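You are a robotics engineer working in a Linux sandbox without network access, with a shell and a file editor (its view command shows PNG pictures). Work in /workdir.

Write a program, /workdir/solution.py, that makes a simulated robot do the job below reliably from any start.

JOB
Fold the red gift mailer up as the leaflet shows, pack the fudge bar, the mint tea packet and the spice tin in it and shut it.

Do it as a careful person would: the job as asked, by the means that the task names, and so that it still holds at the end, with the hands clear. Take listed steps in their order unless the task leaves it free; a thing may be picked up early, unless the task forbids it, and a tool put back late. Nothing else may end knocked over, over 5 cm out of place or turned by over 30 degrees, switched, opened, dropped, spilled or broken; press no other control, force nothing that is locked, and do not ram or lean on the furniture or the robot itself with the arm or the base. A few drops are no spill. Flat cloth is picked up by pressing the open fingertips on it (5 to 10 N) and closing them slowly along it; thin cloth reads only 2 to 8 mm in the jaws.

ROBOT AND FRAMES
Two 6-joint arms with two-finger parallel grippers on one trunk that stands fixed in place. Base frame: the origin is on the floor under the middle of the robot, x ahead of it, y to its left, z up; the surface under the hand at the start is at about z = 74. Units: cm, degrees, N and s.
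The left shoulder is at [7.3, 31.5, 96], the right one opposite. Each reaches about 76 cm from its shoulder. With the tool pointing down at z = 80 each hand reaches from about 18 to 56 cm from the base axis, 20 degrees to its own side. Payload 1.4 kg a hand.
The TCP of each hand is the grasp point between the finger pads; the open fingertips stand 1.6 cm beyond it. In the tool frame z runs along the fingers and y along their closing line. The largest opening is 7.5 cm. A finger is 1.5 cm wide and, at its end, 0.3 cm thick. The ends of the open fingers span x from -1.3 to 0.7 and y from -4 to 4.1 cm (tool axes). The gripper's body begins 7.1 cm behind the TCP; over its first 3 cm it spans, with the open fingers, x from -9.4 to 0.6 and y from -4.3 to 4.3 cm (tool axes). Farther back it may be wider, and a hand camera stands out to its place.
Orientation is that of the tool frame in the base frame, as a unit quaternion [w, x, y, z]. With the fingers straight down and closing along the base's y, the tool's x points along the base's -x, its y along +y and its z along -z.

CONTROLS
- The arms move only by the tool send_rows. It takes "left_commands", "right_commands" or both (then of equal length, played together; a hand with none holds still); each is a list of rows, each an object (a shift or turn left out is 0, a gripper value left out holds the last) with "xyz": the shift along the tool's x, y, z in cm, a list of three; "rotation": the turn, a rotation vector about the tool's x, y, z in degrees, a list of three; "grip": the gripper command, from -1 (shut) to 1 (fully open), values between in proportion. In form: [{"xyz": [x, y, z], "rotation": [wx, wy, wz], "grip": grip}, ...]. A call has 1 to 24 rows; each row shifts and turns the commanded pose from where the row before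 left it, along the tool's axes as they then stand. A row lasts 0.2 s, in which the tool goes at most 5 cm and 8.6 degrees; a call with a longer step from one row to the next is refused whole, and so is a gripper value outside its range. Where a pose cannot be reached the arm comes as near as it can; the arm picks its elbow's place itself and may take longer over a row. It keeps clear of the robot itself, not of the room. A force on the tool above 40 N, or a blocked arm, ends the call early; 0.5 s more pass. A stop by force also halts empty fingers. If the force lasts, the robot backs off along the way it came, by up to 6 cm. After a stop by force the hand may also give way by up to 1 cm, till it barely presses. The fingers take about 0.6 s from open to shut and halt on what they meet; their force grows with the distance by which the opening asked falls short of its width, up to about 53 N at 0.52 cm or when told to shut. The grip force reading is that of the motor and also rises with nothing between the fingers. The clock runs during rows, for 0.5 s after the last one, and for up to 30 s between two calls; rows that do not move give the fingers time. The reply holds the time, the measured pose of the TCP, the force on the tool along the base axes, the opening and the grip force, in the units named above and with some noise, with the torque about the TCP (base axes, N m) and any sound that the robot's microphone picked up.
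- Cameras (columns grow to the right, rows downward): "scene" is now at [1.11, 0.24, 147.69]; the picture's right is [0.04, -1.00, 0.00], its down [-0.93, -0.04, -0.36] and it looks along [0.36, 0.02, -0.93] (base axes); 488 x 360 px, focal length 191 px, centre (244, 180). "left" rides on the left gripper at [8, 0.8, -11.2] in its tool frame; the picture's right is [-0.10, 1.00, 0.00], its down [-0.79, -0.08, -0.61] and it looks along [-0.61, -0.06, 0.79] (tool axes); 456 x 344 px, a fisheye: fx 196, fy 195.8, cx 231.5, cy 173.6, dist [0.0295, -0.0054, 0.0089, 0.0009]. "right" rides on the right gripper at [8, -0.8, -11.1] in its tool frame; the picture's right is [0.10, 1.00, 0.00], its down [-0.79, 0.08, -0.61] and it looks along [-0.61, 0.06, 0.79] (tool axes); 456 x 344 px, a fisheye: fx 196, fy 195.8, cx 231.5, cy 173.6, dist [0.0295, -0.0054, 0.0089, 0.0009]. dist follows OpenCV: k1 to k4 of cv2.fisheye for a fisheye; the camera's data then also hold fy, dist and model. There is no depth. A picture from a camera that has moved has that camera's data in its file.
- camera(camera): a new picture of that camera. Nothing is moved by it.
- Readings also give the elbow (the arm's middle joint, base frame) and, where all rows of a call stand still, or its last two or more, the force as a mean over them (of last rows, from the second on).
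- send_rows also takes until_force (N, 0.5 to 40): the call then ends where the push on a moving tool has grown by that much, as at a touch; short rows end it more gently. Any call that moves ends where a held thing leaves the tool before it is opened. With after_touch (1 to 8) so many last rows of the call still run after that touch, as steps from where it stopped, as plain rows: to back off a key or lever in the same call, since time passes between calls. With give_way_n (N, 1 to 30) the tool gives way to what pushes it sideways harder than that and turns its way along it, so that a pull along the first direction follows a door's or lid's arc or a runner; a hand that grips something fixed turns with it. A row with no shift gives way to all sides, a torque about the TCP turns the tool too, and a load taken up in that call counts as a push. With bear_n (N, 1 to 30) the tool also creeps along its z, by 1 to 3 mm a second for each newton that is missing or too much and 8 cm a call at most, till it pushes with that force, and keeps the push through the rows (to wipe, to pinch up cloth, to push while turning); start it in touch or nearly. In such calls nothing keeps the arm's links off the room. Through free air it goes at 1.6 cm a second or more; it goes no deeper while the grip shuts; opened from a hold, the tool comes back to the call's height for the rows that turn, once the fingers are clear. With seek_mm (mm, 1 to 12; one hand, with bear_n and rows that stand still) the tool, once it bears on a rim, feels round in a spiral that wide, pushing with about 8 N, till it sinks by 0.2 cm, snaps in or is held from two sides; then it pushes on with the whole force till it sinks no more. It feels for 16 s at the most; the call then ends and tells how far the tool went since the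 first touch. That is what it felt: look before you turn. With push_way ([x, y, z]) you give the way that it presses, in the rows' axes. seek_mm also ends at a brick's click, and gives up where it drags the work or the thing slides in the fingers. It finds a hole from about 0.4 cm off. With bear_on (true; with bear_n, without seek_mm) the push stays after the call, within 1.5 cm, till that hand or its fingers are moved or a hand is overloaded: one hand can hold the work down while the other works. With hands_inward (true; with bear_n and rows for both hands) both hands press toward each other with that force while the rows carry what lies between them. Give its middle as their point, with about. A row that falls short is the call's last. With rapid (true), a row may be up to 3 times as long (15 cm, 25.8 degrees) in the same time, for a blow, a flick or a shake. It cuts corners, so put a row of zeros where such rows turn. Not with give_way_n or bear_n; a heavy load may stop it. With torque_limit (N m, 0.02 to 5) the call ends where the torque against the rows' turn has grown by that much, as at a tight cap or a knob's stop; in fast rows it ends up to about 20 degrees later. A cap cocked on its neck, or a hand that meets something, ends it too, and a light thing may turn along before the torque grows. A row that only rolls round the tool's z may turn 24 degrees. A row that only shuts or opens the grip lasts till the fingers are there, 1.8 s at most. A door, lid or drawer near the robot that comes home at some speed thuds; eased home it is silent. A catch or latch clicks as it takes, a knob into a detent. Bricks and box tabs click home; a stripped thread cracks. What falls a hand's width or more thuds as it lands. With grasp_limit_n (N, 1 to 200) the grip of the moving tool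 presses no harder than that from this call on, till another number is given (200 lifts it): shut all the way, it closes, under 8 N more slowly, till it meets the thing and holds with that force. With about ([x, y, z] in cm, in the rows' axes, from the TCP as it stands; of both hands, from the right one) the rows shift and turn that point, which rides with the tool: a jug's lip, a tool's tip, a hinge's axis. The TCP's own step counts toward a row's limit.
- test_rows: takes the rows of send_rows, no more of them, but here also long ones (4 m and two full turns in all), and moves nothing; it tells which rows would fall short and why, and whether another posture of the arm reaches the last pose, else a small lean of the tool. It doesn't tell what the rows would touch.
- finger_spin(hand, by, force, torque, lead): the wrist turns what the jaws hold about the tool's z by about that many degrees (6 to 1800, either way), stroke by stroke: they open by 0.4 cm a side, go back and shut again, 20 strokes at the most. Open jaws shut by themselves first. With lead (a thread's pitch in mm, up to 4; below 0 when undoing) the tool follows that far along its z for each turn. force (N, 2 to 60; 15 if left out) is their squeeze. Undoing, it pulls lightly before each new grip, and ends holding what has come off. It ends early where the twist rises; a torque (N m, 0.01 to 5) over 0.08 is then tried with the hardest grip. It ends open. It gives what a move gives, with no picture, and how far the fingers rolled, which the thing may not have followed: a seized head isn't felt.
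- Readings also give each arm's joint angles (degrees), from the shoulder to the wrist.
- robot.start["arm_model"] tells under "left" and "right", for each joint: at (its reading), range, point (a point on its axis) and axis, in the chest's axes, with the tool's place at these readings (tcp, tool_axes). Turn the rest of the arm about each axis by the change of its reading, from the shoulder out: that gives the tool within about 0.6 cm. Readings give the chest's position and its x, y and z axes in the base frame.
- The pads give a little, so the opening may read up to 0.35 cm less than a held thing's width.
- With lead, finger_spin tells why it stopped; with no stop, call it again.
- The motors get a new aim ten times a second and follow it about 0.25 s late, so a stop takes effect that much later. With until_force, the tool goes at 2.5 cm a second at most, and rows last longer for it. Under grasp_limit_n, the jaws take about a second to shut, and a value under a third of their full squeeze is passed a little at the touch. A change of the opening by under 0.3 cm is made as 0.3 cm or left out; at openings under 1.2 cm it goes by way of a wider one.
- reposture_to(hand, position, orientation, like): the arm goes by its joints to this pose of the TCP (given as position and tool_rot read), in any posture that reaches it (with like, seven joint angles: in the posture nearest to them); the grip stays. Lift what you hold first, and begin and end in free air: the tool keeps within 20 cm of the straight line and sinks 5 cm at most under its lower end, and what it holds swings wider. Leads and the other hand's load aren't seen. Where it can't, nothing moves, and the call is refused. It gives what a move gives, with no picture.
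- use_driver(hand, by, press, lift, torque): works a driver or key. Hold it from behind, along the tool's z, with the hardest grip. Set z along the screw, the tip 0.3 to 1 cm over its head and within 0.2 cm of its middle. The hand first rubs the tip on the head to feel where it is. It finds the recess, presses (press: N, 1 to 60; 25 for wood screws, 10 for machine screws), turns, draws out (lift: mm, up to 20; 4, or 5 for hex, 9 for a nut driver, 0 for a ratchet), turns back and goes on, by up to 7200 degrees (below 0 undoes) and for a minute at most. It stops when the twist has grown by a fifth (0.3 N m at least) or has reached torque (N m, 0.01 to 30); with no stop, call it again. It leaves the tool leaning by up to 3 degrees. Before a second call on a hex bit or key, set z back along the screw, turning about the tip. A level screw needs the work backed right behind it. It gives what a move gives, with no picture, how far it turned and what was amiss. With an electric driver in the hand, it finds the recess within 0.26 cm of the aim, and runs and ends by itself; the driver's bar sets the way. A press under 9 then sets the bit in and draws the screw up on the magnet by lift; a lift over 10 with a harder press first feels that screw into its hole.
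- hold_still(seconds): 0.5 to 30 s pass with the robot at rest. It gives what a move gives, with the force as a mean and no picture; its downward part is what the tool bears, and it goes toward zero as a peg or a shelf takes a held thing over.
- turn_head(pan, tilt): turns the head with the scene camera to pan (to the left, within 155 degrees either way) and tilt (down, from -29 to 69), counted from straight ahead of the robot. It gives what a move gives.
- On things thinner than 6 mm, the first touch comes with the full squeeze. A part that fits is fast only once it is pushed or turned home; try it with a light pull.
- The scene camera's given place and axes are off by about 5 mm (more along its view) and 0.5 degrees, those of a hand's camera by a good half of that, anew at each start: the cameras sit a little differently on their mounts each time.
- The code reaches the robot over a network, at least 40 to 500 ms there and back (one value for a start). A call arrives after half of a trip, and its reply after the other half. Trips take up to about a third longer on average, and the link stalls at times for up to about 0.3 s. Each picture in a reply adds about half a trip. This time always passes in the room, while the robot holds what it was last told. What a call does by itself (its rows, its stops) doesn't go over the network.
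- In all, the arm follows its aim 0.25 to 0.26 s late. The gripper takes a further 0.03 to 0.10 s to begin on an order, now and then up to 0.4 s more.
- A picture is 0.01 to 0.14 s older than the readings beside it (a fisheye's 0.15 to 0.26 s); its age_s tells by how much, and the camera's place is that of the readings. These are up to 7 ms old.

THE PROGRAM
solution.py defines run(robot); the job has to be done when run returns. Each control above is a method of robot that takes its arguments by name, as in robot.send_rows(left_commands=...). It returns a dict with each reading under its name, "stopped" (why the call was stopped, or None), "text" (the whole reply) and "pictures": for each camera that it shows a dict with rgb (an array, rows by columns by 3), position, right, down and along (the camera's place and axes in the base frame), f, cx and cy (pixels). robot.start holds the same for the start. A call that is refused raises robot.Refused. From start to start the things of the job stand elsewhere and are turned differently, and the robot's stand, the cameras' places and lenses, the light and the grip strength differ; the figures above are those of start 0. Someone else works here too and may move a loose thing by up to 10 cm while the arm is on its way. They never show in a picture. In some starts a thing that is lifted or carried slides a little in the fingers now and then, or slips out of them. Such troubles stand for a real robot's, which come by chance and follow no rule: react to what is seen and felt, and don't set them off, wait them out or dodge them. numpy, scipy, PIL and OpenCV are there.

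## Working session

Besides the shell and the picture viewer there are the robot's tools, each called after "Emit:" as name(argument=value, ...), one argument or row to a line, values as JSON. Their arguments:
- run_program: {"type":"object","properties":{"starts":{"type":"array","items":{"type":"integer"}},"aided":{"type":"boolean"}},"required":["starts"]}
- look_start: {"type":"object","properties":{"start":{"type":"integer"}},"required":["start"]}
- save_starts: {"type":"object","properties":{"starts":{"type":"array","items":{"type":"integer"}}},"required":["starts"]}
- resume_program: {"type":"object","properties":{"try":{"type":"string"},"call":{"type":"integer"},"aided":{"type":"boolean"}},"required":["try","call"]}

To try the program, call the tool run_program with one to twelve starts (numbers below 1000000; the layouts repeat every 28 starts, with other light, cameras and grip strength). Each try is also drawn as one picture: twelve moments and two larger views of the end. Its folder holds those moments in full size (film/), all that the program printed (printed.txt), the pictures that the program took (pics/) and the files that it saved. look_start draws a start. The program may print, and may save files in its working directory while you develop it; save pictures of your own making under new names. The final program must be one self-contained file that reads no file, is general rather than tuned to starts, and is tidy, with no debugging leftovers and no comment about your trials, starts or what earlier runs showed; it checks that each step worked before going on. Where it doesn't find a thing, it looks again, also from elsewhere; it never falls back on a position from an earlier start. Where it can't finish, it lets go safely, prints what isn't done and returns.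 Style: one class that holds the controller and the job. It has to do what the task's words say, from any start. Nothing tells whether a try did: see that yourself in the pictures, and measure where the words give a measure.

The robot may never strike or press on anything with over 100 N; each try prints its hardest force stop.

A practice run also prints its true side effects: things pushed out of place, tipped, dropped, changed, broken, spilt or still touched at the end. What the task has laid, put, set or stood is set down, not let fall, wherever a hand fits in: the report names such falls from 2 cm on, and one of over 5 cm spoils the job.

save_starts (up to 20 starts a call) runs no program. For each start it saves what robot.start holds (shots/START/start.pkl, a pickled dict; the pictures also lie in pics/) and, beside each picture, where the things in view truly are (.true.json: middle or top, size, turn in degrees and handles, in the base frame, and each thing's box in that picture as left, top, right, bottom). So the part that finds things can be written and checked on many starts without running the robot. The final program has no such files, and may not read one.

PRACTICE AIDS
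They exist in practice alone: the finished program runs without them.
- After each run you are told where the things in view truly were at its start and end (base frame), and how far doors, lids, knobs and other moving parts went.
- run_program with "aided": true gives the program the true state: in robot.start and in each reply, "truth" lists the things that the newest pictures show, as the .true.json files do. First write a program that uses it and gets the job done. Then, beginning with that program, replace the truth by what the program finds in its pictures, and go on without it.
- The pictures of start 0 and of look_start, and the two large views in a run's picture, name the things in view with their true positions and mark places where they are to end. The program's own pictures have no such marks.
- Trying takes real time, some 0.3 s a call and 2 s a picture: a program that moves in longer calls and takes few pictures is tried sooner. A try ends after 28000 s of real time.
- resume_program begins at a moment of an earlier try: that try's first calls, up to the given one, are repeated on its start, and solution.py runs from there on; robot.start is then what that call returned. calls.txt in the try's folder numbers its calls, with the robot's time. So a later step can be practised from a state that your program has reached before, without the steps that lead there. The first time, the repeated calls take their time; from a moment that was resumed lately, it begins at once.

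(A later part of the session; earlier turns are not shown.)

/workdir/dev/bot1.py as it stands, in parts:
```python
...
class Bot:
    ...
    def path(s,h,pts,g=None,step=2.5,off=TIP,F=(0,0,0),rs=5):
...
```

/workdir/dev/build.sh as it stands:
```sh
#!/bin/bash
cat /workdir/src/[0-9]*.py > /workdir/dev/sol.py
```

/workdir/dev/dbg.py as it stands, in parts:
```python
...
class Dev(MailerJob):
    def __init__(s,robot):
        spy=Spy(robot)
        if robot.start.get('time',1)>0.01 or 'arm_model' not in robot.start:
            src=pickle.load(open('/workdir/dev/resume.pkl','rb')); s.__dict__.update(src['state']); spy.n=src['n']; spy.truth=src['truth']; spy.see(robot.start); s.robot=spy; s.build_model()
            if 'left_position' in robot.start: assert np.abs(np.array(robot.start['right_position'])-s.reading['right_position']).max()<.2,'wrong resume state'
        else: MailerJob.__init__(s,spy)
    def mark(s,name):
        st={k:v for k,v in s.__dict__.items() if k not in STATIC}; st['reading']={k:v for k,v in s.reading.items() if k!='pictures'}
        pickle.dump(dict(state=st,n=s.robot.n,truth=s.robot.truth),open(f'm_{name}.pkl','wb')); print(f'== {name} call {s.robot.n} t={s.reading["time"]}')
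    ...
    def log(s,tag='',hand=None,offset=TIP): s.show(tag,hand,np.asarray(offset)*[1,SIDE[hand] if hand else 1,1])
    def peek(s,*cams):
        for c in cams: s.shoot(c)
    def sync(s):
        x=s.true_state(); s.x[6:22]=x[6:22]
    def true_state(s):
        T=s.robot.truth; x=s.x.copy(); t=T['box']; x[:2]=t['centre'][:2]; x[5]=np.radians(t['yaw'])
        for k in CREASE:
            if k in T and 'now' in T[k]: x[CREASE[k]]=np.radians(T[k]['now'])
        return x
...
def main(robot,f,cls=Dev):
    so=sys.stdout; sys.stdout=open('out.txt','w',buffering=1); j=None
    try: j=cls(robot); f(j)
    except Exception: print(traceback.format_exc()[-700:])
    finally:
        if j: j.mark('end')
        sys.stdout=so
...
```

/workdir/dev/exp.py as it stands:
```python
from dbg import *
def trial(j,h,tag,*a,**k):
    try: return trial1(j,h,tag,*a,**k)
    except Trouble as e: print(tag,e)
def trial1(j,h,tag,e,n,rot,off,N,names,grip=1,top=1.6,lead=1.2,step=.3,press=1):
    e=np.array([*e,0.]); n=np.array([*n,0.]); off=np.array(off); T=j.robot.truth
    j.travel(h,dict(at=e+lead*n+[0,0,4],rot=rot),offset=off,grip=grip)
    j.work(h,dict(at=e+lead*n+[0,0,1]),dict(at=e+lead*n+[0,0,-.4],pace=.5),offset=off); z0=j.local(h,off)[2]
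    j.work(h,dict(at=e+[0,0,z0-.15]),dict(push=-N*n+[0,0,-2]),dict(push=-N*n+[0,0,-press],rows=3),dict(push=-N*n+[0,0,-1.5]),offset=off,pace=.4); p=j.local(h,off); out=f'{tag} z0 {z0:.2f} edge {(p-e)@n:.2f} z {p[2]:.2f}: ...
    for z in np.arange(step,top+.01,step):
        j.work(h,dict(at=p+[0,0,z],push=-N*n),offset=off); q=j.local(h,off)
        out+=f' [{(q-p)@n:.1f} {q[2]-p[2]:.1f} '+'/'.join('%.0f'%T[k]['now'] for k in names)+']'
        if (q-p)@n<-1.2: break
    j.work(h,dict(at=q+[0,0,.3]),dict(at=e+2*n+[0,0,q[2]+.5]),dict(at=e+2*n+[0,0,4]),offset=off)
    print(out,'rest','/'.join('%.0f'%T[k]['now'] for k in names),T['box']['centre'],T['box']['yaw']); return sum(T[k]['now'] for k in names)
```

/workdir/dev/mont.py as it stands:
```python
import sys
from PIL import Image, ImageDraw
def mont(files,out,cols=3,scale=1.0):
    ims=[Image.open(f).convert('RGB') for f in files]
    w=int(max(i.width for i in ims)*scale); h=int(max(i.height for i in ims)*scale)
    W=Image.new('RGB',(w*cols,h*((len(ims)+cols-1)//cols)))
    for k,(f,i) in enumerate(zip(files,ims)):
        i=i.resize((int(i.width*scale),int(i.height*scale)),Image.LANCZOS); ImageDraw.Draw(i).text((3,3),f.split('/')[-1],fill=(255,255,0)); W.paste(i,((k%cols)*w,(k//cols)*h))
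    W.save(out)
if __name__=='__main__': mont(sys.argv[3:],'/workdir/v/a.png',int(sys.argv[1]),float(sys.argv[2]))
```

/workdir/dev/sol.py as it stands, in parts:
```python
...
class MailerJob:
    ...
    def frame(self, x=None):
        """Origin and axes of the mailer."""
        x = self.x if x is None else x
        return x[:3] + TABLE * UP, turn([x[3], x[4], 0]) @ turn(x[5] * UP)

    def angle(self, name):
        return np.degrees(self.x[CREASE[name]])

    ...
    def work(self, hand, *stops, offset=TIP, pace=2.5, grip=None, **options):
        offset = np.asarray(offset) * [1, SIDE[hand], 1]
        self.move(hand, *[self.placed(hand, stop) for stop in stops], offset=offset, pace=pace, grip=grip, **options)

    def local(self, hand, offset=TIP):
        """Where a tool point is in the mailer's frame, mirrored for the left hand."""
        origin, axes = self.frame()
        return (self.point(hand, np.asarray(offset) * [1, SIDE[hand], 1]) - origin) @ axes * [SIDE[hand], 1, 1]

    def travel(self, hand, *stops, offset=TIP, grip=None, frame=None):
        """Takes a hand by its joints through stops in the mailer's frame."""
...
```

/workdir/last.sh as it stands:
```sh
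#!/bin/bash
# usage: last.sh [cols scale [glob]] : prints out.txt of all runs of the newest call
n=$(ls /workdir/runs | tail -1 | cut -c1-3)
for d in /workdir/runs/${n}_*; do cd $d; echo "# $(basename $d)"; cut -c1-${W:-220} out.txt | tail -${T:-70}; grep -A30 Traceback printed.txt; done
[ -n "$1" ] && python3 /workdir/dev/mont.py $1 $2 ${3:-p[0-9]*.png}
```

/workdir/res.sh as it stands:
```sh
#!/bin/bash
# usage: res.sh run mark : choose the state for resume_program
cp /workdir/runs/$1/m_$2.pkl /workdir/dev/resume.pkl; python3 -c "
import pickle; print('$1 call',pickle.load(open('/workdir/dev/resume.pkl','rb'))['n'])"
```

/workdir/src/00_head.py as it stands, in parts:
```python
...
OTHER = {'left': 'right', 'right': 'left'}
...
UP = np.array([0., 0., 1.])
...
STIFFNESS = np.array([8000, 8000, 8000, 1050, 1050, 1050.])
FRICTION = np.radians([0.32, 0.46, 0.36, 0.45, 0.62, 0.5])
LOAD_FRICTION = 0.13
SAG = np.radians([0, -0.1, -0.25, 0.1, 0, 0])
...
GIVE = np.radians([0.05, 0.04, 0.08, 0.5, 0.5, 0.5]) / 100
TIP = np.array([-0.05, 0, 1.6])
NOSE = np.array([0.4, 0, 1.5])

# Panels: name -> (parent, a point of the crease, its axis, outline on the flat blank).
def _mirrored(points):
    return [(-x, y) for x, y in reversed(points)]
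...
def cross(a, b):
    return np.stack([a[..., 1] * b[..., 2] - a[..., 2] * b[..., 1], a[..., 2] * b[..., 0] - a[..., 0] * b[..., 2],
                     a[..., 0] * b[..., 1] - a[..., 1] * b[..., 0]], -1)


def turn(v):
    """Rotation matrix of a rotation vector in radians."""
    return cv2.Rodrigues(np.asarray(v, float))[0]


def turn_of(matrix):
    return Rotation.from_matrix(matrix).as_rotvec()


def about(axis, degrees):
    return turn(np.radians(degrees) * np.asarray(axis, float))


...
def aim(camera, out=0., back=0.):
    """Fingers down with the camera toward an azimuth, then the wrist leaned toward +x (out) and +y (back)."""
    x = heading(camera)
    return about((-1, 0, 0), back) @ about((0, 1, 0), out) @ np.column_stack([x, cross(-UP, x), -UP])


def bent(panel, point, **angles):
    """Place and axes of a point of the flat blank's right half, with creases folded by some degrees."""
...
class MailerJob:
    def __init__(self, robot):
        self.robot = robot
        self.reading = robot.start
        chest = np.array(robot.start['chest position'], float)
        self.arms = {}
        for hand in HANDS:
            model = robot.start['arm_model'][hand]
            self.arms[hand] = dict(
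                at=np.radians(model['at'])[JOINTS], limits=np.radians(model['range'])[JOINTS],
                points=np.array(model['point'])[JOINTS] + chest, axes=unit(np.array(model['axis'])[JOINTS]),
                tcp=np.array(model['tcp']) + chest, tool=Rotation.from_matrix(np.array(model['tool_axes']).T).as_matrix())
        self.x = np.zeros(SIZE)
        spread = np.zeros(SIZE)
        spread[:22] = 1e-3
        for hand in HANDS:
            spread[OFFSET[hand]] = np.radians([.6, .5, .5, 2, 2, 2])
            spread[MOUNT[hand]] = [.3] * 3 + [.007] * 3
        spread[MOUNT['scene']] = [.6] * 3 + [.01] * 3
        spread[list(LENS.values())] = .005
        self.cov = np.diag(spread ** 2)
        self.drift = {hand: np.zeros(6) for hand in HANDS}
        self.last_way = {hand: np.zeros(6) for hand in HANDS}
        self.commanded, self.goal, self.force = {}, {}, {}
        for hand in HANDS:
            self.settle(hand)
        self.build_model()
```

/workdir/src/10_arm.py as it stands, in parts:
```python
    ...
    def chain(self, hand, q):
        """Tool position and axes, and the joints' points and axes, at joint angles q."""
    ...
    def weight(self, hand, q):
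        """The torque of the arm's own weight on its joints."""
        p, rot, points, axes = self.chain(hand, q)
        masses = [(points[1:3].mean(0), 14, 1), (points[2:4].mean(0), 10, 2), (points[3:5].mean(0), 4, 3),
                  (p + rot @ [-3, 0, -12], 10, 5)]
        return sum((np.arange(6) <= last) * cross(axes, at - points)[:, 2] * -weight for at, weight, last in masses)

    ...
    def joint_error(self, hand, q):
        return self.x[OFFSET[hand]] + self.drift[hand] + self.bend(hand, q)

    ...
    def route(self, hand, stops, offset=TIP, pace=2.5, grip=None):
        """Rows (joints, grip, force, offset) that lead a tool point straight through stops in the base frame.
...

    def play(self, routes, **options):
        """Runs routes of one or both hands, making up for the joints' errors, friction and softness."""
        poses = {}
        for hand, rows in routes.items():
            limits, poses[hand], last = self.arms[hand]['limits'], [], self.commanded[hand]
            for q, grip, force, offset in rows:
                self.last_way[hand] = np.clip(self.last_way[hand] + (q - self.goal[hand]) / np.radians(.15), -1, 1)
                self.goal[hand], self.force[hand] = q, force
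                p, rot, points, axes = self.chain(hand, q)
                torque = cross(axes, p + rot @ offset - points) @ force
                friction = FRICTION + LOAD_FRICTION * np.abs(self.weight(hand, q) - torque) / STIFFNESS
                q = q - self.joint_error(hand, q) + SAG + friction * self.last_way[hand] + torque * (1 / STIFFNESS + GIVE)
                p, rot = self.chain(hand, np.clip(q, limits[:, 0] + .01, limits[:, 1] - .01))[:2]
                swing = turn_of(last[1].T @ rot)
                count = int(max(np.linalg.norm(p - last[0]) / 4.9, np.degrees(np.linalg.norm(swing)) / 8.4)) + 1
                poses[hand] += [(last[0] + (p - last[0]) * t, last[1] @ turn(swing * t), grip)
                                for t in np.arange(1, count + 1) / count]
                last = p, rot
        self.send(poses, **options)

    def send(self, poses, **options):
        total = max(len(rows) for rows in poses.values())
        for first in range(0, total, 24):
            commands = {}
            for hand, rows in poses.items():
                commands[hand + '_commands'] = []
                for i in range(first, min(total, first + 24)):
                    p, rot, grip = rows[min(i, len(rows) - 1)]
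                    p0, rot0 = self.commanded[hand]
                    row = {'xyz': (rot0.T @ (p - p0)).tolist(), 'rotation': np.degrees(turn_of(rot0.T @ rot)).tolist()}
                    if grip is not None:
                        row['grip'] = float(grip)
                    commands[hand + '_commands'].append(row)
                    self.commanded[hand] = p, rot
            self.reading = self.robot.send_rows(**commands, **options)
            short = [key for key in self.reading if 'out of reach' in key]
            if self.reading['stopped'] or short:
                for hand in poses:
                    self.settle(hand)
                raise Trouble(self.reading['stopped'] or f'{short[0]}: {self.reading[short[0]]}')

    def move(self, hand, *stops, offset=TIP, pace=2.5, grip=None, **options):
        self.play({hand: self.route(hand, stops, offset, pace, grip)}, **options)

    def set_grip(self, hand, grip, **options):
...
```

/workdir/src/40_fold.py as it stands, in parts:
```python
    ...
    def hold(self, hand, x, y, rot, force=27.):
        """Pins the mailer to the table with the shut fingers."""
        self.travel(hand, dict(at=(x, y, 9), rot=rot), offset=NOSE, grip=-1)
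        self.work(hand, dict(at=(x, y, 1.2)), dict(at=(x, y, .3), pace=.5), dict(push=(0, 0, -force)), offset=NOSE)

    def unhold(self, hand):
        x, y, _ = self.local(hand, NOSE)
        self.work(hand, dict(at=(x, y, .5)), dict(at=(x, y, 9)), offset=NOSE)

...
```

Emit:
resume_program(
  try="027_start12",
  call=52,
  aided=true,
)

```text
start 12: the program ran to its end; ended at 306 s after 53 calls; force stops 0; side effects: none; picture: runs/030_start12/film.png
truly, at the start (base frame, cm): red gift mailer middle [42.2, 1.8, 74.1], turned -96.0 degrees; fudge bar middle [56.1, 19.9, 74.9], turned 15.0 degrees; red gift mailer inside top [42.6, 1.8, 74.3], turned -96.0 degrees; mint tea packet middle [46.1, 33.8, 74.9], turned 78.0 degrees; spice tin middle [44.4, -36.0, 74.9], turned -123.0 degrees; red gift mailer right front ear middle [31.9, -8.7, 74.1], turned to -0.0 degrees (shut 90.0, open 0.0); red gift mailer right wall top middle [40.5, -15.1, 74.1], turned to 0.0 degrees (shut 90.0, open 0.0); red gift mailer right outer wall middle [40.9, -11.1, 74.1], turned to -0.0 degrees (shut 90.0, open 0.0); red gift mailer right inner wall middle [40.1, -19.0, 74.1], turned to 0.0 degrees (shut 90.0, open 0.0); red gift mailer front wall middle [33.0, 2.8, 74.1], turned to -0.0 degrees (shut 90.0, open 0.0); red gift mailer right back ear middle [50.1, -10.6, 74.1], turned to 0.0 degrees (shut 90.0, open 0.0); red gift mailer back wall middle [51.5, 0.8, 74.1], turned to -0.0 degrees (shut 90.0, open 0.0); red gift mailer left front ear middle [34.3, 14.2, 74.1], turned to -0.0 degrees (shut 90.0, open 0.0); red gift mailer right lid wing middle [59.4, -11.0, 74.1], turned to 0.0 degrees (shut 90.0, open 0.0); red gift mailer left outer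 wall middle [43.6, 14.7, 74.1], turned to -0.0 degrees (shut 90.0, open 0.0); red gift mailer lid middle [60.6, -0.1, 74.1], turned to -0.0 degrees (shut 90.0, open 0.0)
truly, at the end (base frame, cm): red gift mailer middle [44.5, 0.8, 74.6], turned -83.0 degrees; fudge bar middle [56.1, 19.9, 74.9], turned 15.0 degrees; red gift mailer inside top [45.0, 0.8, 74.7], turned -83.0 degrees; mint tea packet middle [46.1, 33.8, 74.9], turned 78.0 degrees; spice tin middle [44.4, -36.0, 74.9], turned -123.0 degrees; red gift mailer back wall middle [53.8, 1.8, 74.2], turned to 5.0 degrees (shut 90.0, open 0.0); red gift mailer left back ear middle [52.3, 13.3, 74.2], turned to 0.0 degrees (shut 90.0, open 0.0); red gift mailer left outer wall middle [43.0, 13.7, 74.6], turned to 0.2 degrees (shut 90.0, open 0.0); red gift mailer right front ear middle [36.9, -11.7, 76.0], turned to 0.2 degrees (shut 90.0, open 0.0); red gift mailer front wall middle [35.5, -0.3, 76.0], turned to 10.2 degrees (shut 90.0, open 0.0); red gift mailer left front ear middle [34.2, 11.2, 76.0], turned to 0.2 degrees (shut 90.0, open 0.0); red gift mailer lid middle [62.8, 2.9, 74.2], turned to -0.5 degrees (shut 90.0, open 0.0); red gift mailer left lid wing middle [61.5, 13.7, 74.2], turned to -0.1 degrees (shut 90.0, open 0.0); red gift mailer right back ear middle [55.0, -9.6, 74.2], turned to 0.0 degrees (shut 90.0, open 0.0); red gift mailer left inner wall middle [42.1, 21.5, 74.7], turned to 0.0 degrees (shut 90.0, open 0.0); red gift mailer right outer wall middle [46.0, -12.1, 74.6], turned to 0.4 degrees (shut 90.0, open 0.0)
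truly, parts that move: red gift mailer right front ear turns from 90 (shut) to 0 (open) degrees: -0 at the start, -0 to 0.3 on the way, 0.2 at the end; red gift mailer right wall top turns from 90 (shut) to 0 (open) degrees: 0 at the start, 0 to 0.1 on the way, -0 at the end; red gift mailer right outer wall turns from 90 (shut) to 0 (open) degrees: -0 at the start, -0 to 1.5 on the way, 0.4 at the end; red gift mailer right inner wall turns from 90 (shut) to 0 (open) degrees: 0 at the start, 0 to 0.1 on the way, 0.1 at the end; red gift mailer front wall turns from 90 (shut) to 0 (open) degrees: -0 at the start, -0 to 29.3 on the way, 10.2 at the end; red gift mailer right back ear turns from 90 (shut) to 0 (open) degrees: 0 at the start, -0.1 to 0 on the way, 0 at the end; red gift mailer back wall turns from 90 (shut) to 0 (open) degrees: -0 at the start, -0 to 7.2 on the way, 5 at the end; red gift mailer left front ear turns from 90 (shut) to 0 (open) degrees: -0 at the start, -0 to 0.3 on the way, 0.2 at the end
```

```bash
cd /workdir; W=300 ./last.sh
```

```text
# 030_start12
55 hold d -3.0,5.0,0.3 at -3.5,4.5,-0.2 F -0,1,23 | 42.3,1.8,74.2 -96 t0 front=7 back=4
57 in d 5.8,-12.8,0.1 at 6.4,-14.4,0.5 F 6,-9,9 | 42.3,1.8,74.2 -96 t0 front=7 back=4
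100 0 29.3 29.3 F [  9.54 -12.81   1.3 ] rest 10.2 10.2 [44.5, 0.7, 74.2] -83.0
100 0 10.2 10.2 F [ 4.36 -5.39  0.5 ] rest 10.2 10.2 [44.5, 0.7, 74.2] -83.0
100 10 10.2 10.2 F [ 4.65 -5.26 -0.1 ] rest 10.2 10.2 [44.5, 0.7, 74.2] -83.0
100 30 10.2 10.2 F [ 2.56 -3.46  1.2 ] rest 10.2 10.2 [44.5, 0.7, 74.2] -83.0
120 0 10.2 10.2 F [ 4.5  -5.78  0.4 ] rest 10.2 10.2 [44.5, 0.7, 74.2] -83.0
140 0 10.2 10.2 F [ 4.3 -5.7  2.2] rest 10.2 10.2 [44.5, 0.7, 74.2] -83.0
155 0 10.2 10.2 F [ 6.97 -7.34  6.9 ] rest 10.2 10.2 [44.5, 0.7, 74.2] -83.0
170 0 10.2 10.2 F [ 10.23 -10.73  12.4 ] rest 10.2 10.2 [44.5, 0.7, 74.2] -83.0
178 0 10.2 10.2 F [ 11.54 -10.7   15.6 ] rest 10.2 10.2 [44.5, 0.7, 74.2] -83.0
178 20 10.2 10.2 F [10.55 -9.89 15.6 ] rest 10.2 10.2 [44.5, 0.8, 74.2] -83.0
103 clear | 44.5,0.7,74.2 -83 t0 front=10 back=5
105  | 44.5,0.8,74.6 -83 t5 front=10 back=5
== front call 105 t=305.1
== end call 105 t=305.1
```

```bash
cd /workdir; python3 - <<'EOF'
import re
s=open('src/10_arm.py').read()
a=s.index('    def play(self'); b=s.index('    def send(self')
s=s[:a]+'''    def command(self, hand, q, force, offset):
        """The pose to ask for, so that the arm stands at q and exerts a force despite its errors and softness."""
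        self.last_way[hand] = np.clip(self.last_way[hand] + (q - self.goal[hand]) / np.radians(.15), -1, 1)
        self.goal[hand], self.force[hand] = q, force
        p, rot, points, axes = self.chain(hand, q)
        torque = cross(axes, p + rot @ offset - points) @ force
        friction = FRICTION + LOAD_FRICTION * np.abs(self.weight(hand, q) - torque) / STIFFNESS
        q = q - self.joint_error(hand, q) + SAG + friction * self.last_way[hand] + torque * (1 / STIFFNESS + GIVE)
        limits = self.arms[hand]['limits']
        return self.chain(hand, np.clip(q, limits[:, 0] + .01, limits[:, 1] - .01))[:2]

    def play(self, routes, **options):
        """Runs routes of one or both hands in step."""
        poses, last = {hand: [] for hand in routes}, dict(self.commanded)
        for i in range(max(len(rows) for rows in routes.values())):
            steps, length = {}, 0
            for hand, rows in routes.items():
                q, grip, force, offset = rows[min(i, len(rows) - 1)]
                p, rot = self.command(hand, q, force, offset)
                steps[hand] = p - last[hand][0], turn_of(last[hand][1].T @ rot), grip
                length = max(length, np.linalg.norm(steps[hand][0]) / 4.9, np.degrees(np.linalg.norm(steps[hand][1])) / 8.4)
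            for hand, (shift, swing, grip) in steps.items():
                p, rot = last[hand]
                poses[hand] += [(p + shift * t, rot @ turn(swing * t), grip) for t in np.linspace(0, 1, int(length) + 2)[1:]]
                last[hand] = poses[hand][-1][:2]
        self.send(poses, **options)

'''+s[b:]
s=s.replace('''        self.play({hand: self.route(hand, stops, offset, pace, grip)}, **options)
''','''        """Moves one hand. If the other one pins the mailer, it takes up most of the sideways push."""
        routes, other = {hand: self.route(hand, stops, offset, pace, grip)}, OTHER[hand]
        if other in self.pinned:
            press, point = self.pinned[other]
            routes[other] = [(self.goal[other], None, press - np.clip(.7 * row[2], -4, 4) * [1, 1, 0], point)
                             for row in routes[hand]]
        self.play(routes, **options)
''')
open('src/10_arm.py','w').write(s)
s=open('src/00_head.py').read()
s=s.replace("self.commanded, self.goal, self.force = {}, {}, {}","self.commanded, self.goal, self.force, self.pinned = {}, {}, {}, {}")
open('src/00_head.py','w').write(s)
s=open('src/40_fold.py').read()
s=s.replace('''dict(push=(0, 0, -force)), offset=NOSE)
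''','''dict(push=(0, 0, -force)), offset=NOSE)
        self.pinned[hand] = -force * UP, NOSE
''').replace('''        x, y, _ = self.local(hand, NOSE)
''','''        self.pinned.pop(hand, None)
        x, y, _ = self.local(hand, NOSE)
''')
open('src/40_fold.py','w').write(s)
s=open('dev/dbg.py').read()
s=s.replace("s.__dict__.update(src['state']);","s.pinned={}; s.__dict__.update(src['state']);")
open('dev/dbg.py','w').write(s)
EOF
bash dev/build.sh
cat > solution.py <<'EOF'
import sys; sys.path.insert(0,'/workdir/dev')
from exp import *
def front_stop(a,rot,depth=1.5,M=22,x=4):
    e,R=bent('front',(x,-12.95,0),front=a); z=rot[:,2]; al=12
    if a<90-al:
        at=e+z*min(depth,(e[2]-.15)/-z[2]); b=np.radians(al+10); F=M/7.3/np.sin(np.radians(a)+b)*np.array([0,np.cos(b),np.sin(b)])
    else: at=e+R[:,1]*depth; F=M/(7.3-depth)*R[:,2]
    return dict(at=at,push=F,rot=rot,pace=1)
def job(j):
    H,Wk='left','right'; A=j.angle; T=j.robot.truth
    j.hold(H,4,1.5,aim(0,35,0),21); j.peek('scene'); j.log('hold',H,NOSE); j.sync()
    rot=aim(0,25,-12); off=np.array((.2,3.75,1.55)); a0=A('front'); s=front_stop(a0,rot)['at']
    j.travel(Wk,dict(at=s+[0,-1.5,4],rot=rot),offset=off,grip=1)
    j.work(Wk,dict(at=s+[0,-1.5,0],push=(0,0,-2),pace=.8),dict(at=s,push=(0,2,-1),pace=.5),offset=off); j.log('in',Wk,off)
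    j.work(Wk,*[front_stop(a,rot) for a in (a0,a0+6,a0+12,30,40,50,60,70,80,90,100)],offset=off); j.log('up',Wk,off); j.reading=j.robot.hold_still(seconds=5)
    j.work(Wk,*[dict(front_stop(b,rot),push=(0,0,0),pace=2) for b in (80,60,45)],offset=off); j.log('rest',Wk,off)
    j.unhold(H); j.hold(H,4,5,aim(0,35,0),21); j.log('hold',H,NOSE); j.mark('rehold')
    j.work(Wk,*[front_stop(b,rot) for b in (60,70,80)],offset=off)
    for a,wait in ((100,5),(120,0),(120,5),(140,0),(140,5),(155,5),(170,5)):
        j.work(Wk,*[front_stop(b,rot,2,M=22+.1*(b-80)) for b in np.linspace(80,a,5)],offset=off); t0=T['front']['now']; out=''
        if wait: j.reading=j.robot.hold_still(seconds=wait)
        t1=T['front']['now']; f=np.array(j.reading['right_wrist_force'])@j.frame()[1]
        j.work(Wk,*[dict(front_stop(b,rot,2),push=(0,0,0),pace=2) for b in np.linspace(a-10,a/2-5,4)],offset=off); r0=T['front']['now']; j.reading=j.robot.hold_still(seconds=5)
        print(a,wait,t0,t1,'F',f,'rest',r0,T['front']['now'],T['box']['centre'],T['box']['yaw'])
        j.work(Wk,*[front_stop(b,rot) for b in np.linspace(a/2,80,3)],offset=off)
    j.work(Wk,dict(front_stop(60,rot),push=(0,0,0),pace=2),offset=off)
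    j.work(Wk,dict(at=j.local(Wk,off)+[0,0,5]),dict(at=(20,-12,14)),offset=off); j.log('clear'); j.unhold(H); j.peek('scene'); j.log(); j.mark('front')
def run(robot): main(robot,job)
EOF
```

```text
(no output)
```

Emit:
resume_program(
  try="027_start12",
  call=52,
  aided=true,
)

```text
start 12: the program ran to its end; ended at 250 s after 49 calls; force stops 0; side effects: none; picture: runs/031_start12/film.png
truly, at the start (base frame, cm): red gift mailer middle [42.2, 1.8, 74.1], turned -96.0 degrees; fudge bar middle [56.1, 19.9, 74.9], turned 15.0 degrees; red gift mailer inside top [42.6, 1.8, 74.3], turned -96.0 degrees; mint tea packet middle [46.1, 33.8, 74.9], turned 78.0 degrees; spice tin middle [44.4, -36.0, 74.9], turned -123.0 degrees; red gift mailer right front ear middle [31.9, -8.7, 74.1], turned to -0.0 degrees (shut 90.0, open 0.0); red gift mailer right wall top middle [40.5, -15.1, 74.1], turned to 0.0 degrees (shut 90.0, open 0.0); red gift mailer right outer wall middle [40.9, -11.1, 74.1], turned to -0.0 degrees (shut 90.0, open 0.0); red gift mailer right inner wall middle [40.1, -19.0, 74.1], turned to 0.0 degrees (shut 90.0, open 0.0); red gift mailer front wall middle [33.0, 2.8, 74.1], turned to -0.0 degrees (shut 90.0, open 0.0); red gift mailer right back ear middle [50.1, -10.6, 74.1], turned to 0.0 degrees (shut 90.0, open 0.0); red gift mailer back wall middle [51.5, 0.8, 74.1], turned to -0.0 degrees (shut 90.0, open 0.0); red gift mailer left front ear middle [34.3, 14.2, 74.1], turned to -0.0 degrees (shut 90.0, open 0.0); red gift mailer right lid wing middle [59.4, -11.0, 74.1], turned to 0.0 degrees (shut 90.0, open 0.0); red gift mailer left outer wall middle [43.6, 14.7, 74.1], turned to -0.0 degrees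 (shut 90.0, open 0.0); red gift mailer lid middle [60.6, -0.1, 74.1], turned to -0.0 degrees (shut 90.0, open 0.0)
truly, at the end (base frame, cm): red gift mailer middle [42.4, 1.8, 74.5], turned -96.0 degrees; fudge bar middle [56.1, 19.9, 74.9], turned 15.0 degrees; red gift mailer inside top [42.8, 1.8, 74.7], turned -96.0 degrees; mint tea packet middle [46.1, 33.8, 74.9], turned 78.0 degrees; spice tin middle [44.4, -36.0, 74.9], turned -123.0 degrees; red gift mailer front wall middle [37.4, 2.3, 78.5], turned to 95.3 degrees (shut 90.0, open 0.0); red gift mailer back wall middle [51.7, 0.9, 74.2], turned to 4.3 degrees (shut 90.0, open 0.0); red gift mailer left back ear middle [52.6, 12.4, 74.2], turned to -0.1 degrees (shut 90.0, open 0.0); red gift mailer left outer wall middle [43.7, 14.7, 74.5], turned to 0.0 degrees (shut 90.0, open 0.0); red gift mailer left front ear middle [36.7, 13.3, 78.7], turned to -41.9 degrees (shut 90.0, open 0.0); red gift mailer right front ear middle [34.6, -8.4, 78.7], turned to -41.9 degrees (shut 90.0, open 0.0); red gift mailer right inner wall middle [40.4, -19.0, 74.5], turned to 0.1 degrees (shut 90.0, open 0.0); red gift mailer lid middle [60.7, 0.0, 74.2], turned to -0.8 degrees (shut 90.0, open 0.0); red gift mailer right wall top middle [40.7, -15.1, 74.5], turned to 0.0 degrees (shut 90.0, open 0.0); red gift mailer left lid wing middle [61.8, 10.9, 74.2], turned to -0.2 degrees (shut 90.0, open 0.0); red gift mailer right outer wall middle [41.1, -11.1, 74.5], turned to 0.0 degrees (shut 90.0, open 0.0)
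truly, parts that move: red gift mailer right front ear turns from 90 (shut) to 0 (open) degrees: -0 at the start, -75.8 to 0.3 on the way, -41.9 at the end; red gift mailer right wall top turns from 90 (shut) to 0 (open) degrees: 0 at the start, 0 to 0.1 on the way, 0 at the end; red gift mailer right outer wall turns from 90 (shut) to 0 (open) degrees: -0 at the start, -0 to 0.2 on the way, 0 at the end; red gift mailer right inner wall turns from 90 (shut) to 0 (open) degrees: 0 at the start, 0 to 0.1 on the way, 0.1 at the end; red gift mailer front wall turns from 90 (shut) to 0 (open) degrees: -0 at the start, -0 to 160.6 on the way, 95.3 at the end; red gift mailer right back ear turns from 90 (shut) to 0 (open) degrees: 0 at the start, -0.1 to 0 on the way, -0.1 at the end; red gift mailer back wall turns from 90 (shut) to 0 (open) degrees: -0 at the start, -0 to 4.3 on the way, 4.3 at the end; red gift mailer left front ear turns from 90 (shut) to 0 (open) degrees: -0 at the start, -75.8 to 0.3 on the way, -41.9 at the end
```

```bash
cd /workdir; W=300 ./last.sh
```

```text
# 031_start12
55 hold d -4.0,1.5,0.3 at -4.4,1.0,-0.1 F -0,-1,22 | 42.3,1.8,74.1 -96 t0 front=7 back=4
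57 in d 3.6,-12.8,0.1 at 4.4,-14.4,0.6 F 7,-9,12 | 42.3,1.8,74.1 -96 t0 front=7 back=4
58 up d 4.0,-4.8,5.9 at 3.8,-4.3,6.2 F 5,-8,2 | 42.4,1.8,74.1 -96 t0 front=102 back=4
60 rest d 3.4,-10.6,3.9 at 3.8,-11.0,3.6 F -2,3,-1 | 42.4,1.8,74.1 -96 t0 front=58 back=4
63 hold d -4.0,5.0,0.3 at -4.0,4.2,-0.2 F 1,1,21 | 42.4,1.8,74.1 -96 t0 front=58 back=4
== rehold call 63 t=124.8
100 5 108.6 108.6 F [ 2.92 -8.05  1.  ] rest 63.0 63.0 [42.4, 1.8, 74.1] -96.0
120 0 129.0 129.0 F [ 3.61 -8.88  1.9 ] rest 68.8 68.8 [42.4, 1.8, 74.1] -96.0
120 5 129.9 130.1 F [ 3.28 -6.6   1.1 ] rest 76.2 76.2 [42.4, 1.8, 74.1] -96.0
140 0 139.0 139.0 F [ 4.22 -9.93  7.7 ] rest 79.0 79.0 [42.4, 1.8, 74.1] -96.0
140 5 139.9 141.3 F [ 4.33 -8.01  7.  ] rest 83.6 83.6 [42.4, 1.8, 74.1] -96.0
155 5 144.6 147.8 F [ 4.14 -8.13 12.  ] rest 87.7 87.7 [42.4, 1.8, 74.1] -96.0
170 5 153.7 160.6 F [ 4.33 -4.99 14.6 ] rest 95.5 95.3 [42.4, 1.8, 74.1] -96.0
99 clear | 42.4,1.8,74.1 -96 t0 front=95 back=4 lfe=-42 rfe=-42
101  | 42.4,1.8,74.5 -96 t4 front=95 back=4 lfe=-42 rfe=-42
== front call 101 t=249.5
== end call 101 t=249.5
```

```bash
cd /workdir; cat runs/027_start12/solution.py; cat runs/027_start12/out.txt
```

```text
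import sys; sys.path.insert(0,'/workdir/dev')
from exp import *
def job(j):
    H,Wk='left','right'; A=j.angle
    j.hold(H,0,-7.4,aim(0,25,0),21); j.peek('scene'); j.log('hold',H,NOSE)
    n=np.array([.337,.942,0]); path=[]; rot=about(UP,-19.7)@aim(0,40,5); off=np.array((.6,-3.75,1.55))
    for a in (0,4,8,14,20,26,32,40):
        p,R=bent('back',(11.5,22.2,0),back=a); path.append((p*[1,1,1] if a else p,R@n))
    j.pick_edge(Wk,path,n,rot,off,5.5); j.peek('scene'); j.log(); j.sync(); j.mark('picked')
    b,l=A('back'),A('lid'); e=bent('lid',(11.5,22.2,0),back=b,lid=l)[0]; low=e-[0,0,min(1.5,e[2]-.5)]
    j.work(Wk,dict(at=e+1.5*n+UP),dict(at=low+1.5*n,pace=1),dict(at=low,pace=.6),offset=off); j.log('hook',Wk,off)
    S=[]; piv=np.array([0,-5.65,0])
    for f in range(0,41,5):
        k=min(1,f/12+.3); e=bent('lid',(11.5,22.2,0),back=b+12*k,lid=l+6*k)[0]; e=piv+about((1,0,0),f)@(e-piv)
        S.append(dict(at=e-[0,.2,1.5],push=(0,-1.3,.4),pace=1.2))
        if f%20==0: j.work(Wk,*S,offset=off); S=[]; j.log(f'f{f}',Wk,off)
    j.peek('scene')
    p=j.local(Wk,off); j.work(Wk,dict(at=p+[0,4,-2]),dict(at=p+[0,9,-8]),dict(at=p+[8,9,-8]),offset=off); j.log()
    j.unhold(H); j.peek('scene'); j.log(); j.mark('lifted')
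def run(robot): main(robot,job)
38 hold d -0.0,-7.4,0.3 at -0.0,-8.5,0.2 F -0,-1,24 | 42.2,1.8,74.2 -96 t0 
40 seat d 11.8,23.0,0.0 at 11.3,22.4,-0.1 F -0,4,10 | 42.2,1.8,74.2 -96 t0 
41 load d 11.5,22.2,-0.0 at 10.8,21.8,-0.2 F 1,6,4 | 42.2,1.8,74.2 -96 t0 
42 lift d 11.5,18.4,10.7 at 10.8,18.8,10.3 F -2,14,1 | 42.2,1.8,74.7 -96 t5 front=5 back=19 lid=14 rw=10
43 off d 11.6,21.2,11.3 at 11.9,21.3,11.3 F 3,-13,-1 | 42.2,1.8,74.1 -96 t0 back=4
44  | 42.2,1.8,74.1 -96 t0 back=4
== picked call 44 t=79.0
45 hook d 11.5,22.2,0.5 at 11.5,22.0,0.3 F -2,11,-2 | 42.2,1.8,74.2 -96 t0 back=2
46 f0 d 11.5,21.9,0.7 at 11.5,21.9,0.8 F -3,12,-3 | 42.2,1.8,74.2 -96 t0 back=4
47 f20 d 11.5,17.8,12.7 at 11.5,18.1,12.8 F -2,11,0 | 42.1,1.8,75.5 -96 t14 front=14 back=19 lid=7 lo=2 rw=8 ro=2
48 f40 d 11.5,11.5,19.9 at 11.6,11.9,20.3 F -2,10,2 | 41.3,1.9,77.3 -96 t33 front=33 back=21 lid=8 lo=4 rw=9 ro=4
50  | 42.2,1.8,74.2 -96 t1 back=4 lid=8?
52  | 42.3,1.8,74.5 -96 t3 front=7 back=4 lid=8?
== lifted call 52 t=94.6
== end call 52 t=94.6
```

```bash
cd /workdir; python3 - <<'EOF'
s=open('dev/dbg.py').read()
a=s.index('    def sync(s):'); b=s.index('    def true_state')
s=s[:a]+'''    def sync(s):
        x=s.true_state(); s.x[6:22]=x[6:22]
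        if not hasattr(s,'bias'): s.bias=s.x[[0,1,5]]-x[[0,1,5]]; s.bias[2]=(s.bias[2]+np.pi)%(2*np.pi)-np.pi
        s.x[[0,1,5]]=x[[0,1,5]]+s.bias
    def look(s,*a,**k): s.peek('scene'); s.sync(); s.log('look')
'''+s[b:]
open('dev/dbg.py','w').write(s)
EOF
cat > src/40_fold.py <<'EOF'

    # ---------------------------------------------------------------- holding and lifting panels

    def hold(self, hand, x, y, rot, grip=-1, force=21.):
        """Pins the mailer to the table with the fingertips."""
        self.travel(hand, dict(at=(x, y, 12), rot=rot), offset=NOSE, grip=grip)
        self.work(hand, dict(at=(x, y, 1.2)), dict(at=(x, y, .3), pace=.5), dict(push=(0, 0, -force)), offset=NOSE)
        self.pinned[hand] = -force * UP, NOSE

    def unhold(self, hand):
        self.pinned.pop(hand, None)
        x, y, _ = self.local(hand, NOSE)
        self.work(hand, dict(at=(x, y, .5)), dict(at=(x, y, 12)), offset=NOSE)

    def wait(self, seconds):
        self.reading = self.robot.hold_still(seconds=seconds)

    def seat(self, hand, edge, outward, rot, offset, force):
        """Sets a fingertip on the table and presses it on a flat panel's edge, to lift that by friction."""
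        start = edge + .9 * outward
        self.travel(hand, dict(at=start + [0, 0, 5], rot=rot), offset=offset, grip=1)
        self.work(hand, dict(at=start + [0, 0, .8]), dict(at=start, pace=.4), dict(push=(0, 0, -5), rows=2),
                  dict(at=edge, push=-3 * outward - 4 * UP, rows=3), dict(push=-force * outward - 6 * UP, rows=3),
                  dict(push=-force * outward, rows=2), offset=offset)
        self.log('seated', hand, offset)

    def hook_stop(self, edge, axes, side, moment, reach, depth, tilt):
        """Where a finger goes to bear on the far edge of a panel that turns about x: on its pad, or, steeper, its tip.

        side is 1 for a panel behind its crease and -1 for one in front, reach its length and tilt the pad's lean.
        """
        along = side * axes[:, 1]
        slope = np.degrees(np.arctan2(along[2], side * along[1])) % 360
        if 85 - tilt < slope < 300:
            return dict(at=edge - depth * along, push=moment / (reach - depth) * axes[:, 2], pace=1.2)
        down, rise = np.array([0, -side * np.tan(np.radians(tilt)), -1]), np.radians(tilt + 10)
        force = moment / reach / np.sin(np.radians(slope) + rise)
        return dict(at=edge + down * np.clip(edge[2] - .1, 0, depth), pace=1,
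                    push=min(force, 7) * np.array([0, -side * np.cos(rise), np.sin(rise)]))

    # ---------------------------------------------------------------- front and back walls

    def wing_stop(self, back, load=1., tip=0., moment=22.):
        """The stop that holds the back wall at an angle by the far edge of a wing, with the base tipped forward."""
        edge, axes = bent('wing', (11.5, 22.2, 0), back=back, lid=self.angle('lid') + 9 * load, wing=10 * load)
        pivot, tipped = np.array([0, -5.65, 0]), about((1, 0, 0), tip)
        stop = self.hook_stop(pivot + tipped @ (edge - pivot), tipped @ axes, 1, moment * load, 16.5, 2, 5)
        ahead = np.clip(1 - (back + tip - 30) / 50, 0, 1)
        return dict(stop, rot=about(UP, -19.7 * ahead) @ aim(0, 40, 5))

    def hook_wing(self, hand):
        stop = self.wing_stop(self.angle('back'), 0)
        behind = stop['at'] + [.6, 2, 0]
        self.travel(hand, dict(at=behind + [3, 0, 6], rot=stop['rot']), offset=FAR_PAD, grip=1)
        self.work(hand, dict(at=behind, pace=1.2), stop, offset=FAR_PAD)

    def leave_wing(self, hand, stops):
        """Lets the lid back along some stops, and draws the hand off to the side."""
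        stops = [dict(stop, push=(0, 0, 0), pace=2) for stop in stops]
        last = stops[-1]['at']
        self.work(hand, *stops, dict(at=last + [1, 1.5, 0]), dict(at=last + [8, 1.5, 3]), offset=FAR_PAD)

    def crease_back(self, hand):
        """Lifts the flat lid by a wing, so that the back crease keeps a gap under it."""
        self.hold(OTHER[hand], 2, 1, aim(0, 25))
        self.look()
        outward, rot = np.array([.337, .942, 0]), self.wing_stop(0)['rot']
        self.seat(hand, np.array([11.5, 22.2, 0]), outward, rot, FAR_PAD, 5.5)
        lifts = [bent('back', (11.5, 22.2, 0), back=angle) for angle in (4, 8, 14, 20, 26, 32)]
        self.work(hand, *[dict(at=edge, push=-5.5 * axes @ outward, pace=.6) for edge, axes in lifts],
                  *[self.wing_stop(angle) for angle in (36, 42, 48)], offset=FAR_PAD)
        self.log('lifted', hand, FAR_PAD)
        self.wait(2)
        self.leave_wing(hand, [self.wing_stop(angle, 0) for angle in (40, 25, 12)])
        self.look()
        self.unhold(OTHER[hand])

    def crease_front(self, hand):
        """Pins the front wall and tips the rest of the blank up, so that the front crease keeps a gap."""
        self.hold(OTHER[hand], 0, -7.6, aim(0, 25))
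        self.look()
        back = self.angle('back')
        self.hook_wing(hand)
        self.work(hand, self.wing_stop(back + 8, .5), *[self.wing_stop(back + 16, 1, tip, 16) for tip in range(0, 46, 9)],
                  offset=FAR_PAD)
        self.log('tipped', hand, FAR_PAD)
        self.wait(2)
        self.leave_wing(hand, [self.wing_stop(back, 0, tip) for tip in (40, 25, 10, 0)])
        self.unhold(OTHER[hand])
        self.look()

    def front_stop(self, angle, moment=22.):
        edge, axes = bent('front', (4, -12.95, 0), front=angle)
        return self.hook_stop(edge, axes, -1, moment, 7.3, 1.7, 12)

    def fold_front(self, hand, target):
        """Sweeps the front wall well past upright, since it springs back."""
        self.hold(OTHER[hand], 4, 3.6, aim(0, 35, 8))
        self.look()
        start = self.angle('front')
        first = self.front_stop(start)['at']
        self.travel(hand, dict(at=first + [0, -1.8, 6], rot=aim(0, 25, -12)), offset=NEAR_PAD, grip=1)
        self.work(hand, dict(at=first + [0, -1.8, 0], pace=1), dict(at=first, pace=.6),
                  *[self.front_stop(angle) for angle in np.linspace(start + 5, target, 14)], offset=NEAR_PAD)
        self.log('over', hand, NEAR_PAD)
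        self.wait(8)
        self.log('held', hand, NEAR_PAD)
        stops = [self.front_stop(angle, 0) for angle in np.linspace(target, 55, 6)]
        self.work(hand, *stops, dict(at=stops[-1]['at'] + [3, -1, 7]), dict(at=(20, -10, 14)), offset=NEAR_PAD)
        self.look()
        self.unhold(OTHER[hand])

    def fold_back(self, hand, target):
        """Sweeps the back wall up by a wing. Past upright the lid would meet a hand on the base."""
        if target < 105:
            self.hold(OTHER[hand], 4, -1.5, aim(0, 35))
        else:
            self.hold(OTHER[hand], 15.5, 0, aim(0, 38), grip=1)
        self.look()
        start = self.angle('back')
        self.hook_wing(hand)
        self.work(hand, self.wing_stop(start + 6, .5), *[self.wing_stop(angle) for angle in np.linspace(start + 14, target, 10)],
                  offset=FAR_PAD)
        self.log('over', hand, FAR_PAD)
        self.wait(8 if target > 105 else 3)
        self.look()
        self.leave_wing(hand, [self.wing_stop(angle, 0) for angle in np.linspace(target, .5 * target, 6)])
        self.look()
        self.unhold(OTHER[hand])
EOF
python3 - <<'EOF'
s=open('/workdir/src/00_head.py').read()
s=s.replace("NOSE = np.array([0.4, 0, 1.5])\n","NOSE = np.array([0.4, 0, 1.5])\nNEAR_PAD = np.array([0.2, 3.75, 1.55])\nFAR_PAD = np.array([0.6, -3.75, 1.55])\n")
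open('/workdir/src/00_head.py','w').write(s)
EOF
bash dev/build.sh
cat > solution.py <<'EOF'
import sys; sys.path.insert(0,'/workdir/dev')
from exp import *
def job(j):
    j.look()
    j.crease_back('right'); j.mark('a')
    j.crease_front('right'); j.mark('b')
    j.fold_front('right',128); j.mark('c')
    j.fold_back('right',100); j.mark('d')
    j.fold_back('right',135); j.look(); j.mark('e')
def run(robot): main(robot,job)
EOF
./res.sh 021_start12 cal
```

```text
021_start12 call 35
```

Emit:
resume_program(
  try="021_start12",
  call=35,
  aided=true,
)

```text
start 12: the program ran to its end; ended at 214 s after 57 calls; force stops 0; side effects: none; picture: runs/032_start12/film.png
truly, at the start (base frame, cm): red gift mailer middle [42.2, 1.8, 74.1], turned -96.0 degrees; fudge bar middle [56.1, 19.9, 74.9], turned 15.0 degrees; red gift mailer inside top [42.6, 1.8, 74.3], turned -96.0 degrees; mint tea packet middle [46.1, 33.8, 74.9], turned 78.0 degrees; spice tin middle [44.4, -36.0, 74.9], turned -123.0 degrees; red gift mailer right front ear middle [31.9, -8.7, 74.1], turned to -0.0 degrees (shut 90.0, open 0.0); red gift mailer right wall top middle [40.5, -15.1, 74.1], turned to 0.0 degrees (shut 90.0, open 0.0); red gift mailer right outer wall middle [40.9, -11.1, 74.1], turned to -0.0 degrees (shut 90.0, open 0.0); red gift mailer right inner wall middle [40.1, -19.0, 74.1], turned to 0.0 degrees (shut 90.0, open 0.0); red gift mailer front wall middle [33.0, 2.8, 74.1], turned to -0.0 degrees (shut 90.0, open 0.0); red gift mailer right back ear middle [50.1, -10.6, 74.1], turned to 0.0 degrees (shut 90.0, open 0.0); red gift mailer back wall middle [51.5, 0.8, 74.1], turned to -0.0 degrees (shut 90.0, open 0.0); red gift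 mailer left front ear middle [34.3, 14.2, 74.1], turned to -0.0 degrees (shut 90.0, open 0.0); red gift mailer right lid wing middle [59.4, -11.0, 74.1], turned to 0.0 degrees (shut 90.0, open 0.0); red gift mailer left outer wall middle [43.6, 14.7, 74.1], turned to -0.0 degrees (shut 90.0, open 0.0); red gift mailer lid middle [60.6, -0.1, 74.1], turned to -0.0 degrees (shut 90.0, open 0.0)
truly, at the end (base frame, cm): red gift mailer middle [43.2, 1.8, 77.0], turned -96.0 degrees; fudge bar middle [56.1, 19.9, 74.9], turned 15.0 degrees; red gift mailer inside top [43.6, 1.7, 76.9], turned -96.0 degrees; mint tea packet middle [46.1, 33.8, 74.9], turned 78.0 degrees; spice tin middle [44.4, -36.0, 74.9], turned -123.0 degrees; red gift mailer left front ear middle [40.2, 13.7, 83.2], turned to 0.4 degrees (shut 90.0, open 0.0); red gift mailer left wall top middle [45.0, 18.7, 77.0], turned to 0.4 degrees (shut 90.0, open 0.0); red gift mailer left outer wall middle [44.6, 14.7, 77.0], turned to -0.0 degrees (shut 90.0, open 0.0); red gift mailer left inner wall middle [45.5, 22.6, 77.0], turned to -0.0 degrees (shut 90.0, open 0.0); red gift mailer left back ear middle [52.8, 12.3, 74.2], turned to -0.0 degrees (shut 90.0, open 0.0); red gift mailer front wall middle [39.0, 2.2, 83.3], turned to 71.6 degrees (shut 90.0, open 0.0); red gift mailer right inner wall middle [40.8, -19.0, 77.0], turned to -0.1 degrees (shut 90.0, open 0.0); red gift mailer right wall top middle [41.3, -15.1, 77.0], turned to -0.2 degrees (shut 90.0, open 0.0); red gift mailer right front ear middle [37.7, -9.2, 83.2], turned to 0.0 degrees (shut 90.0, open 0.0); red gift mailer right outer wall middle [41.7, -11.1, 77.0], turned to 0.2 degrees (shut 90.0, open 0.0); red gift mailer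 right back ear middle [50.3, -10.6, 74.2], turned to -0.0 degrees (shut 90.0, open 0.0)
truly, parts that move: red gift mailer right front ear turns from 90 (shut) to 0 (open) degrees: -0 at the start, -0 to -0 on the way, 0 at the end; red gift mailer right wall top turns from 90 (shut) to 0 (open) degrees: 0 at the start, -0.2 to 0 on the way, -0.2 at the end; red gift mailer right outer wall turns from 90 (shut) to 0 (open) degrees: -0 at the start, -0 to 4.3 on the way, 0.2 at the end; red gift mailer right inner wall turns from 90 (shut) to 0 (open) degrees: 0 at the start, -0.1 to 0 on the way, -0.1 at the end; red gift mailer front wall turns from 90 (shut) to 0 (open) degrees: -0 at the start, -0 to 129.1 on the way, 71.6 at the end; red gift mailer right back ear turns from 90 (shut) to 0 (open) degrees: 0 at the start, 0 to 0 on the way, -0 at the end; red gift mailer back wall turns from 90 (shut) to 0 (open) degrees: -0 at the start, -0 to 80.3 on the way, 28.3 at the end; red gift mailer left front ear turns from 90 (shut) to 0 (open) degrees: -0 at the start, -0 to 0.4 on the way, 0.4 at the end
```

```bash
cd /workdir; W=300 ./last.sh
```

```text
# 032_start12
36 look | 42.2,1.8,74.1 -96 t0 
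39 look | 42.3,1.8,74.1 -96 t0 
41 seated d 11.5,22.2,-0.0 at 10.7,21.8,0.0 F 0,12,-2 | 42.3,1.8,74.1 -96 t0 
42 lifted d 11.5,15.0,11.6 at 11.3,14.1,11.3 F -2,9,-1 | 42.3,1.8,74.1 -96 t0 back=4
45 look | 42.3,1.8,74.1 -96 t0 back=4
== a call 46 t=87.7
49 look | 42.3,1.8,74.1 -96 t0 back=4
53 tipped d 11.5,7.2,21.7 at 11.6,8.0,22.3 F -1,9,2 | 40.9,1.9,77.8 -96 t40 front=40 back=26 lid=9 lo=5 rw=8 ro=4
57 look | 42.3,1.7,74.7 -96 t6 front=8 back=6?
== b call 57 t=115.2
60 look | 42.3,1.7,74.1 -96 t0 front=8 back=7
63 over d 4.0,-2.3,4.7 at 4.0,-1.8,4.9 F 3,-7,4 | 42.7,1.5,74.1 -94 t0 front=128 back=8
64 held d 4.0,-2.3,4.7 at 3.9,-1.7,4.9 F 3,-6,3 | 42.7,1.5,74.1 -94 t0 front=129 back=8
66 look | 42.7,1.5,74.1 -94 t0 front=76 back=8
== c call 67 t=148.9
70 look | 42.8,1.5,74.1 -94 t0 front=76 back=8
74 over d 11.5,1.7,14.1 at 11.9,1.8,13.9 F 0,7,-0 | 42.5,1.4,74.1 -96 t0 front=76 back=80 lid=6 rw=61
76 look | 42.5,1.4,74.1 -96 t0 front=76 back=25 lid=6? rw=61?
78 look | 42.5,1.4,74.1 -96 t0 front=76 back=25 lid=6? rw=28
== d call 79 t=178.8
82 look | 42.4,1.9,74.2 -96 t0 front=72 back=26 lid=6? rw=28
86 over d 11.5,-6.0,8.5 at 11.9,-7.2,7.9 F -1,5,-2 | 42.4,1.9,74.1 -96 t0 front=72 back=26? rw=28?
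88 look | 42.4,1.9,74.1 -96 t0 front=72 back=26? rw=28?
90 look | 42.4,1.9,74.1 -96 t0 front=72 back=28 rw=28
92 look | 43.2,1.8,77.0 -96 t29 front=72 back=28? rw=28?
== e call 92 t=213.2
== end call 92 t=213.2
```

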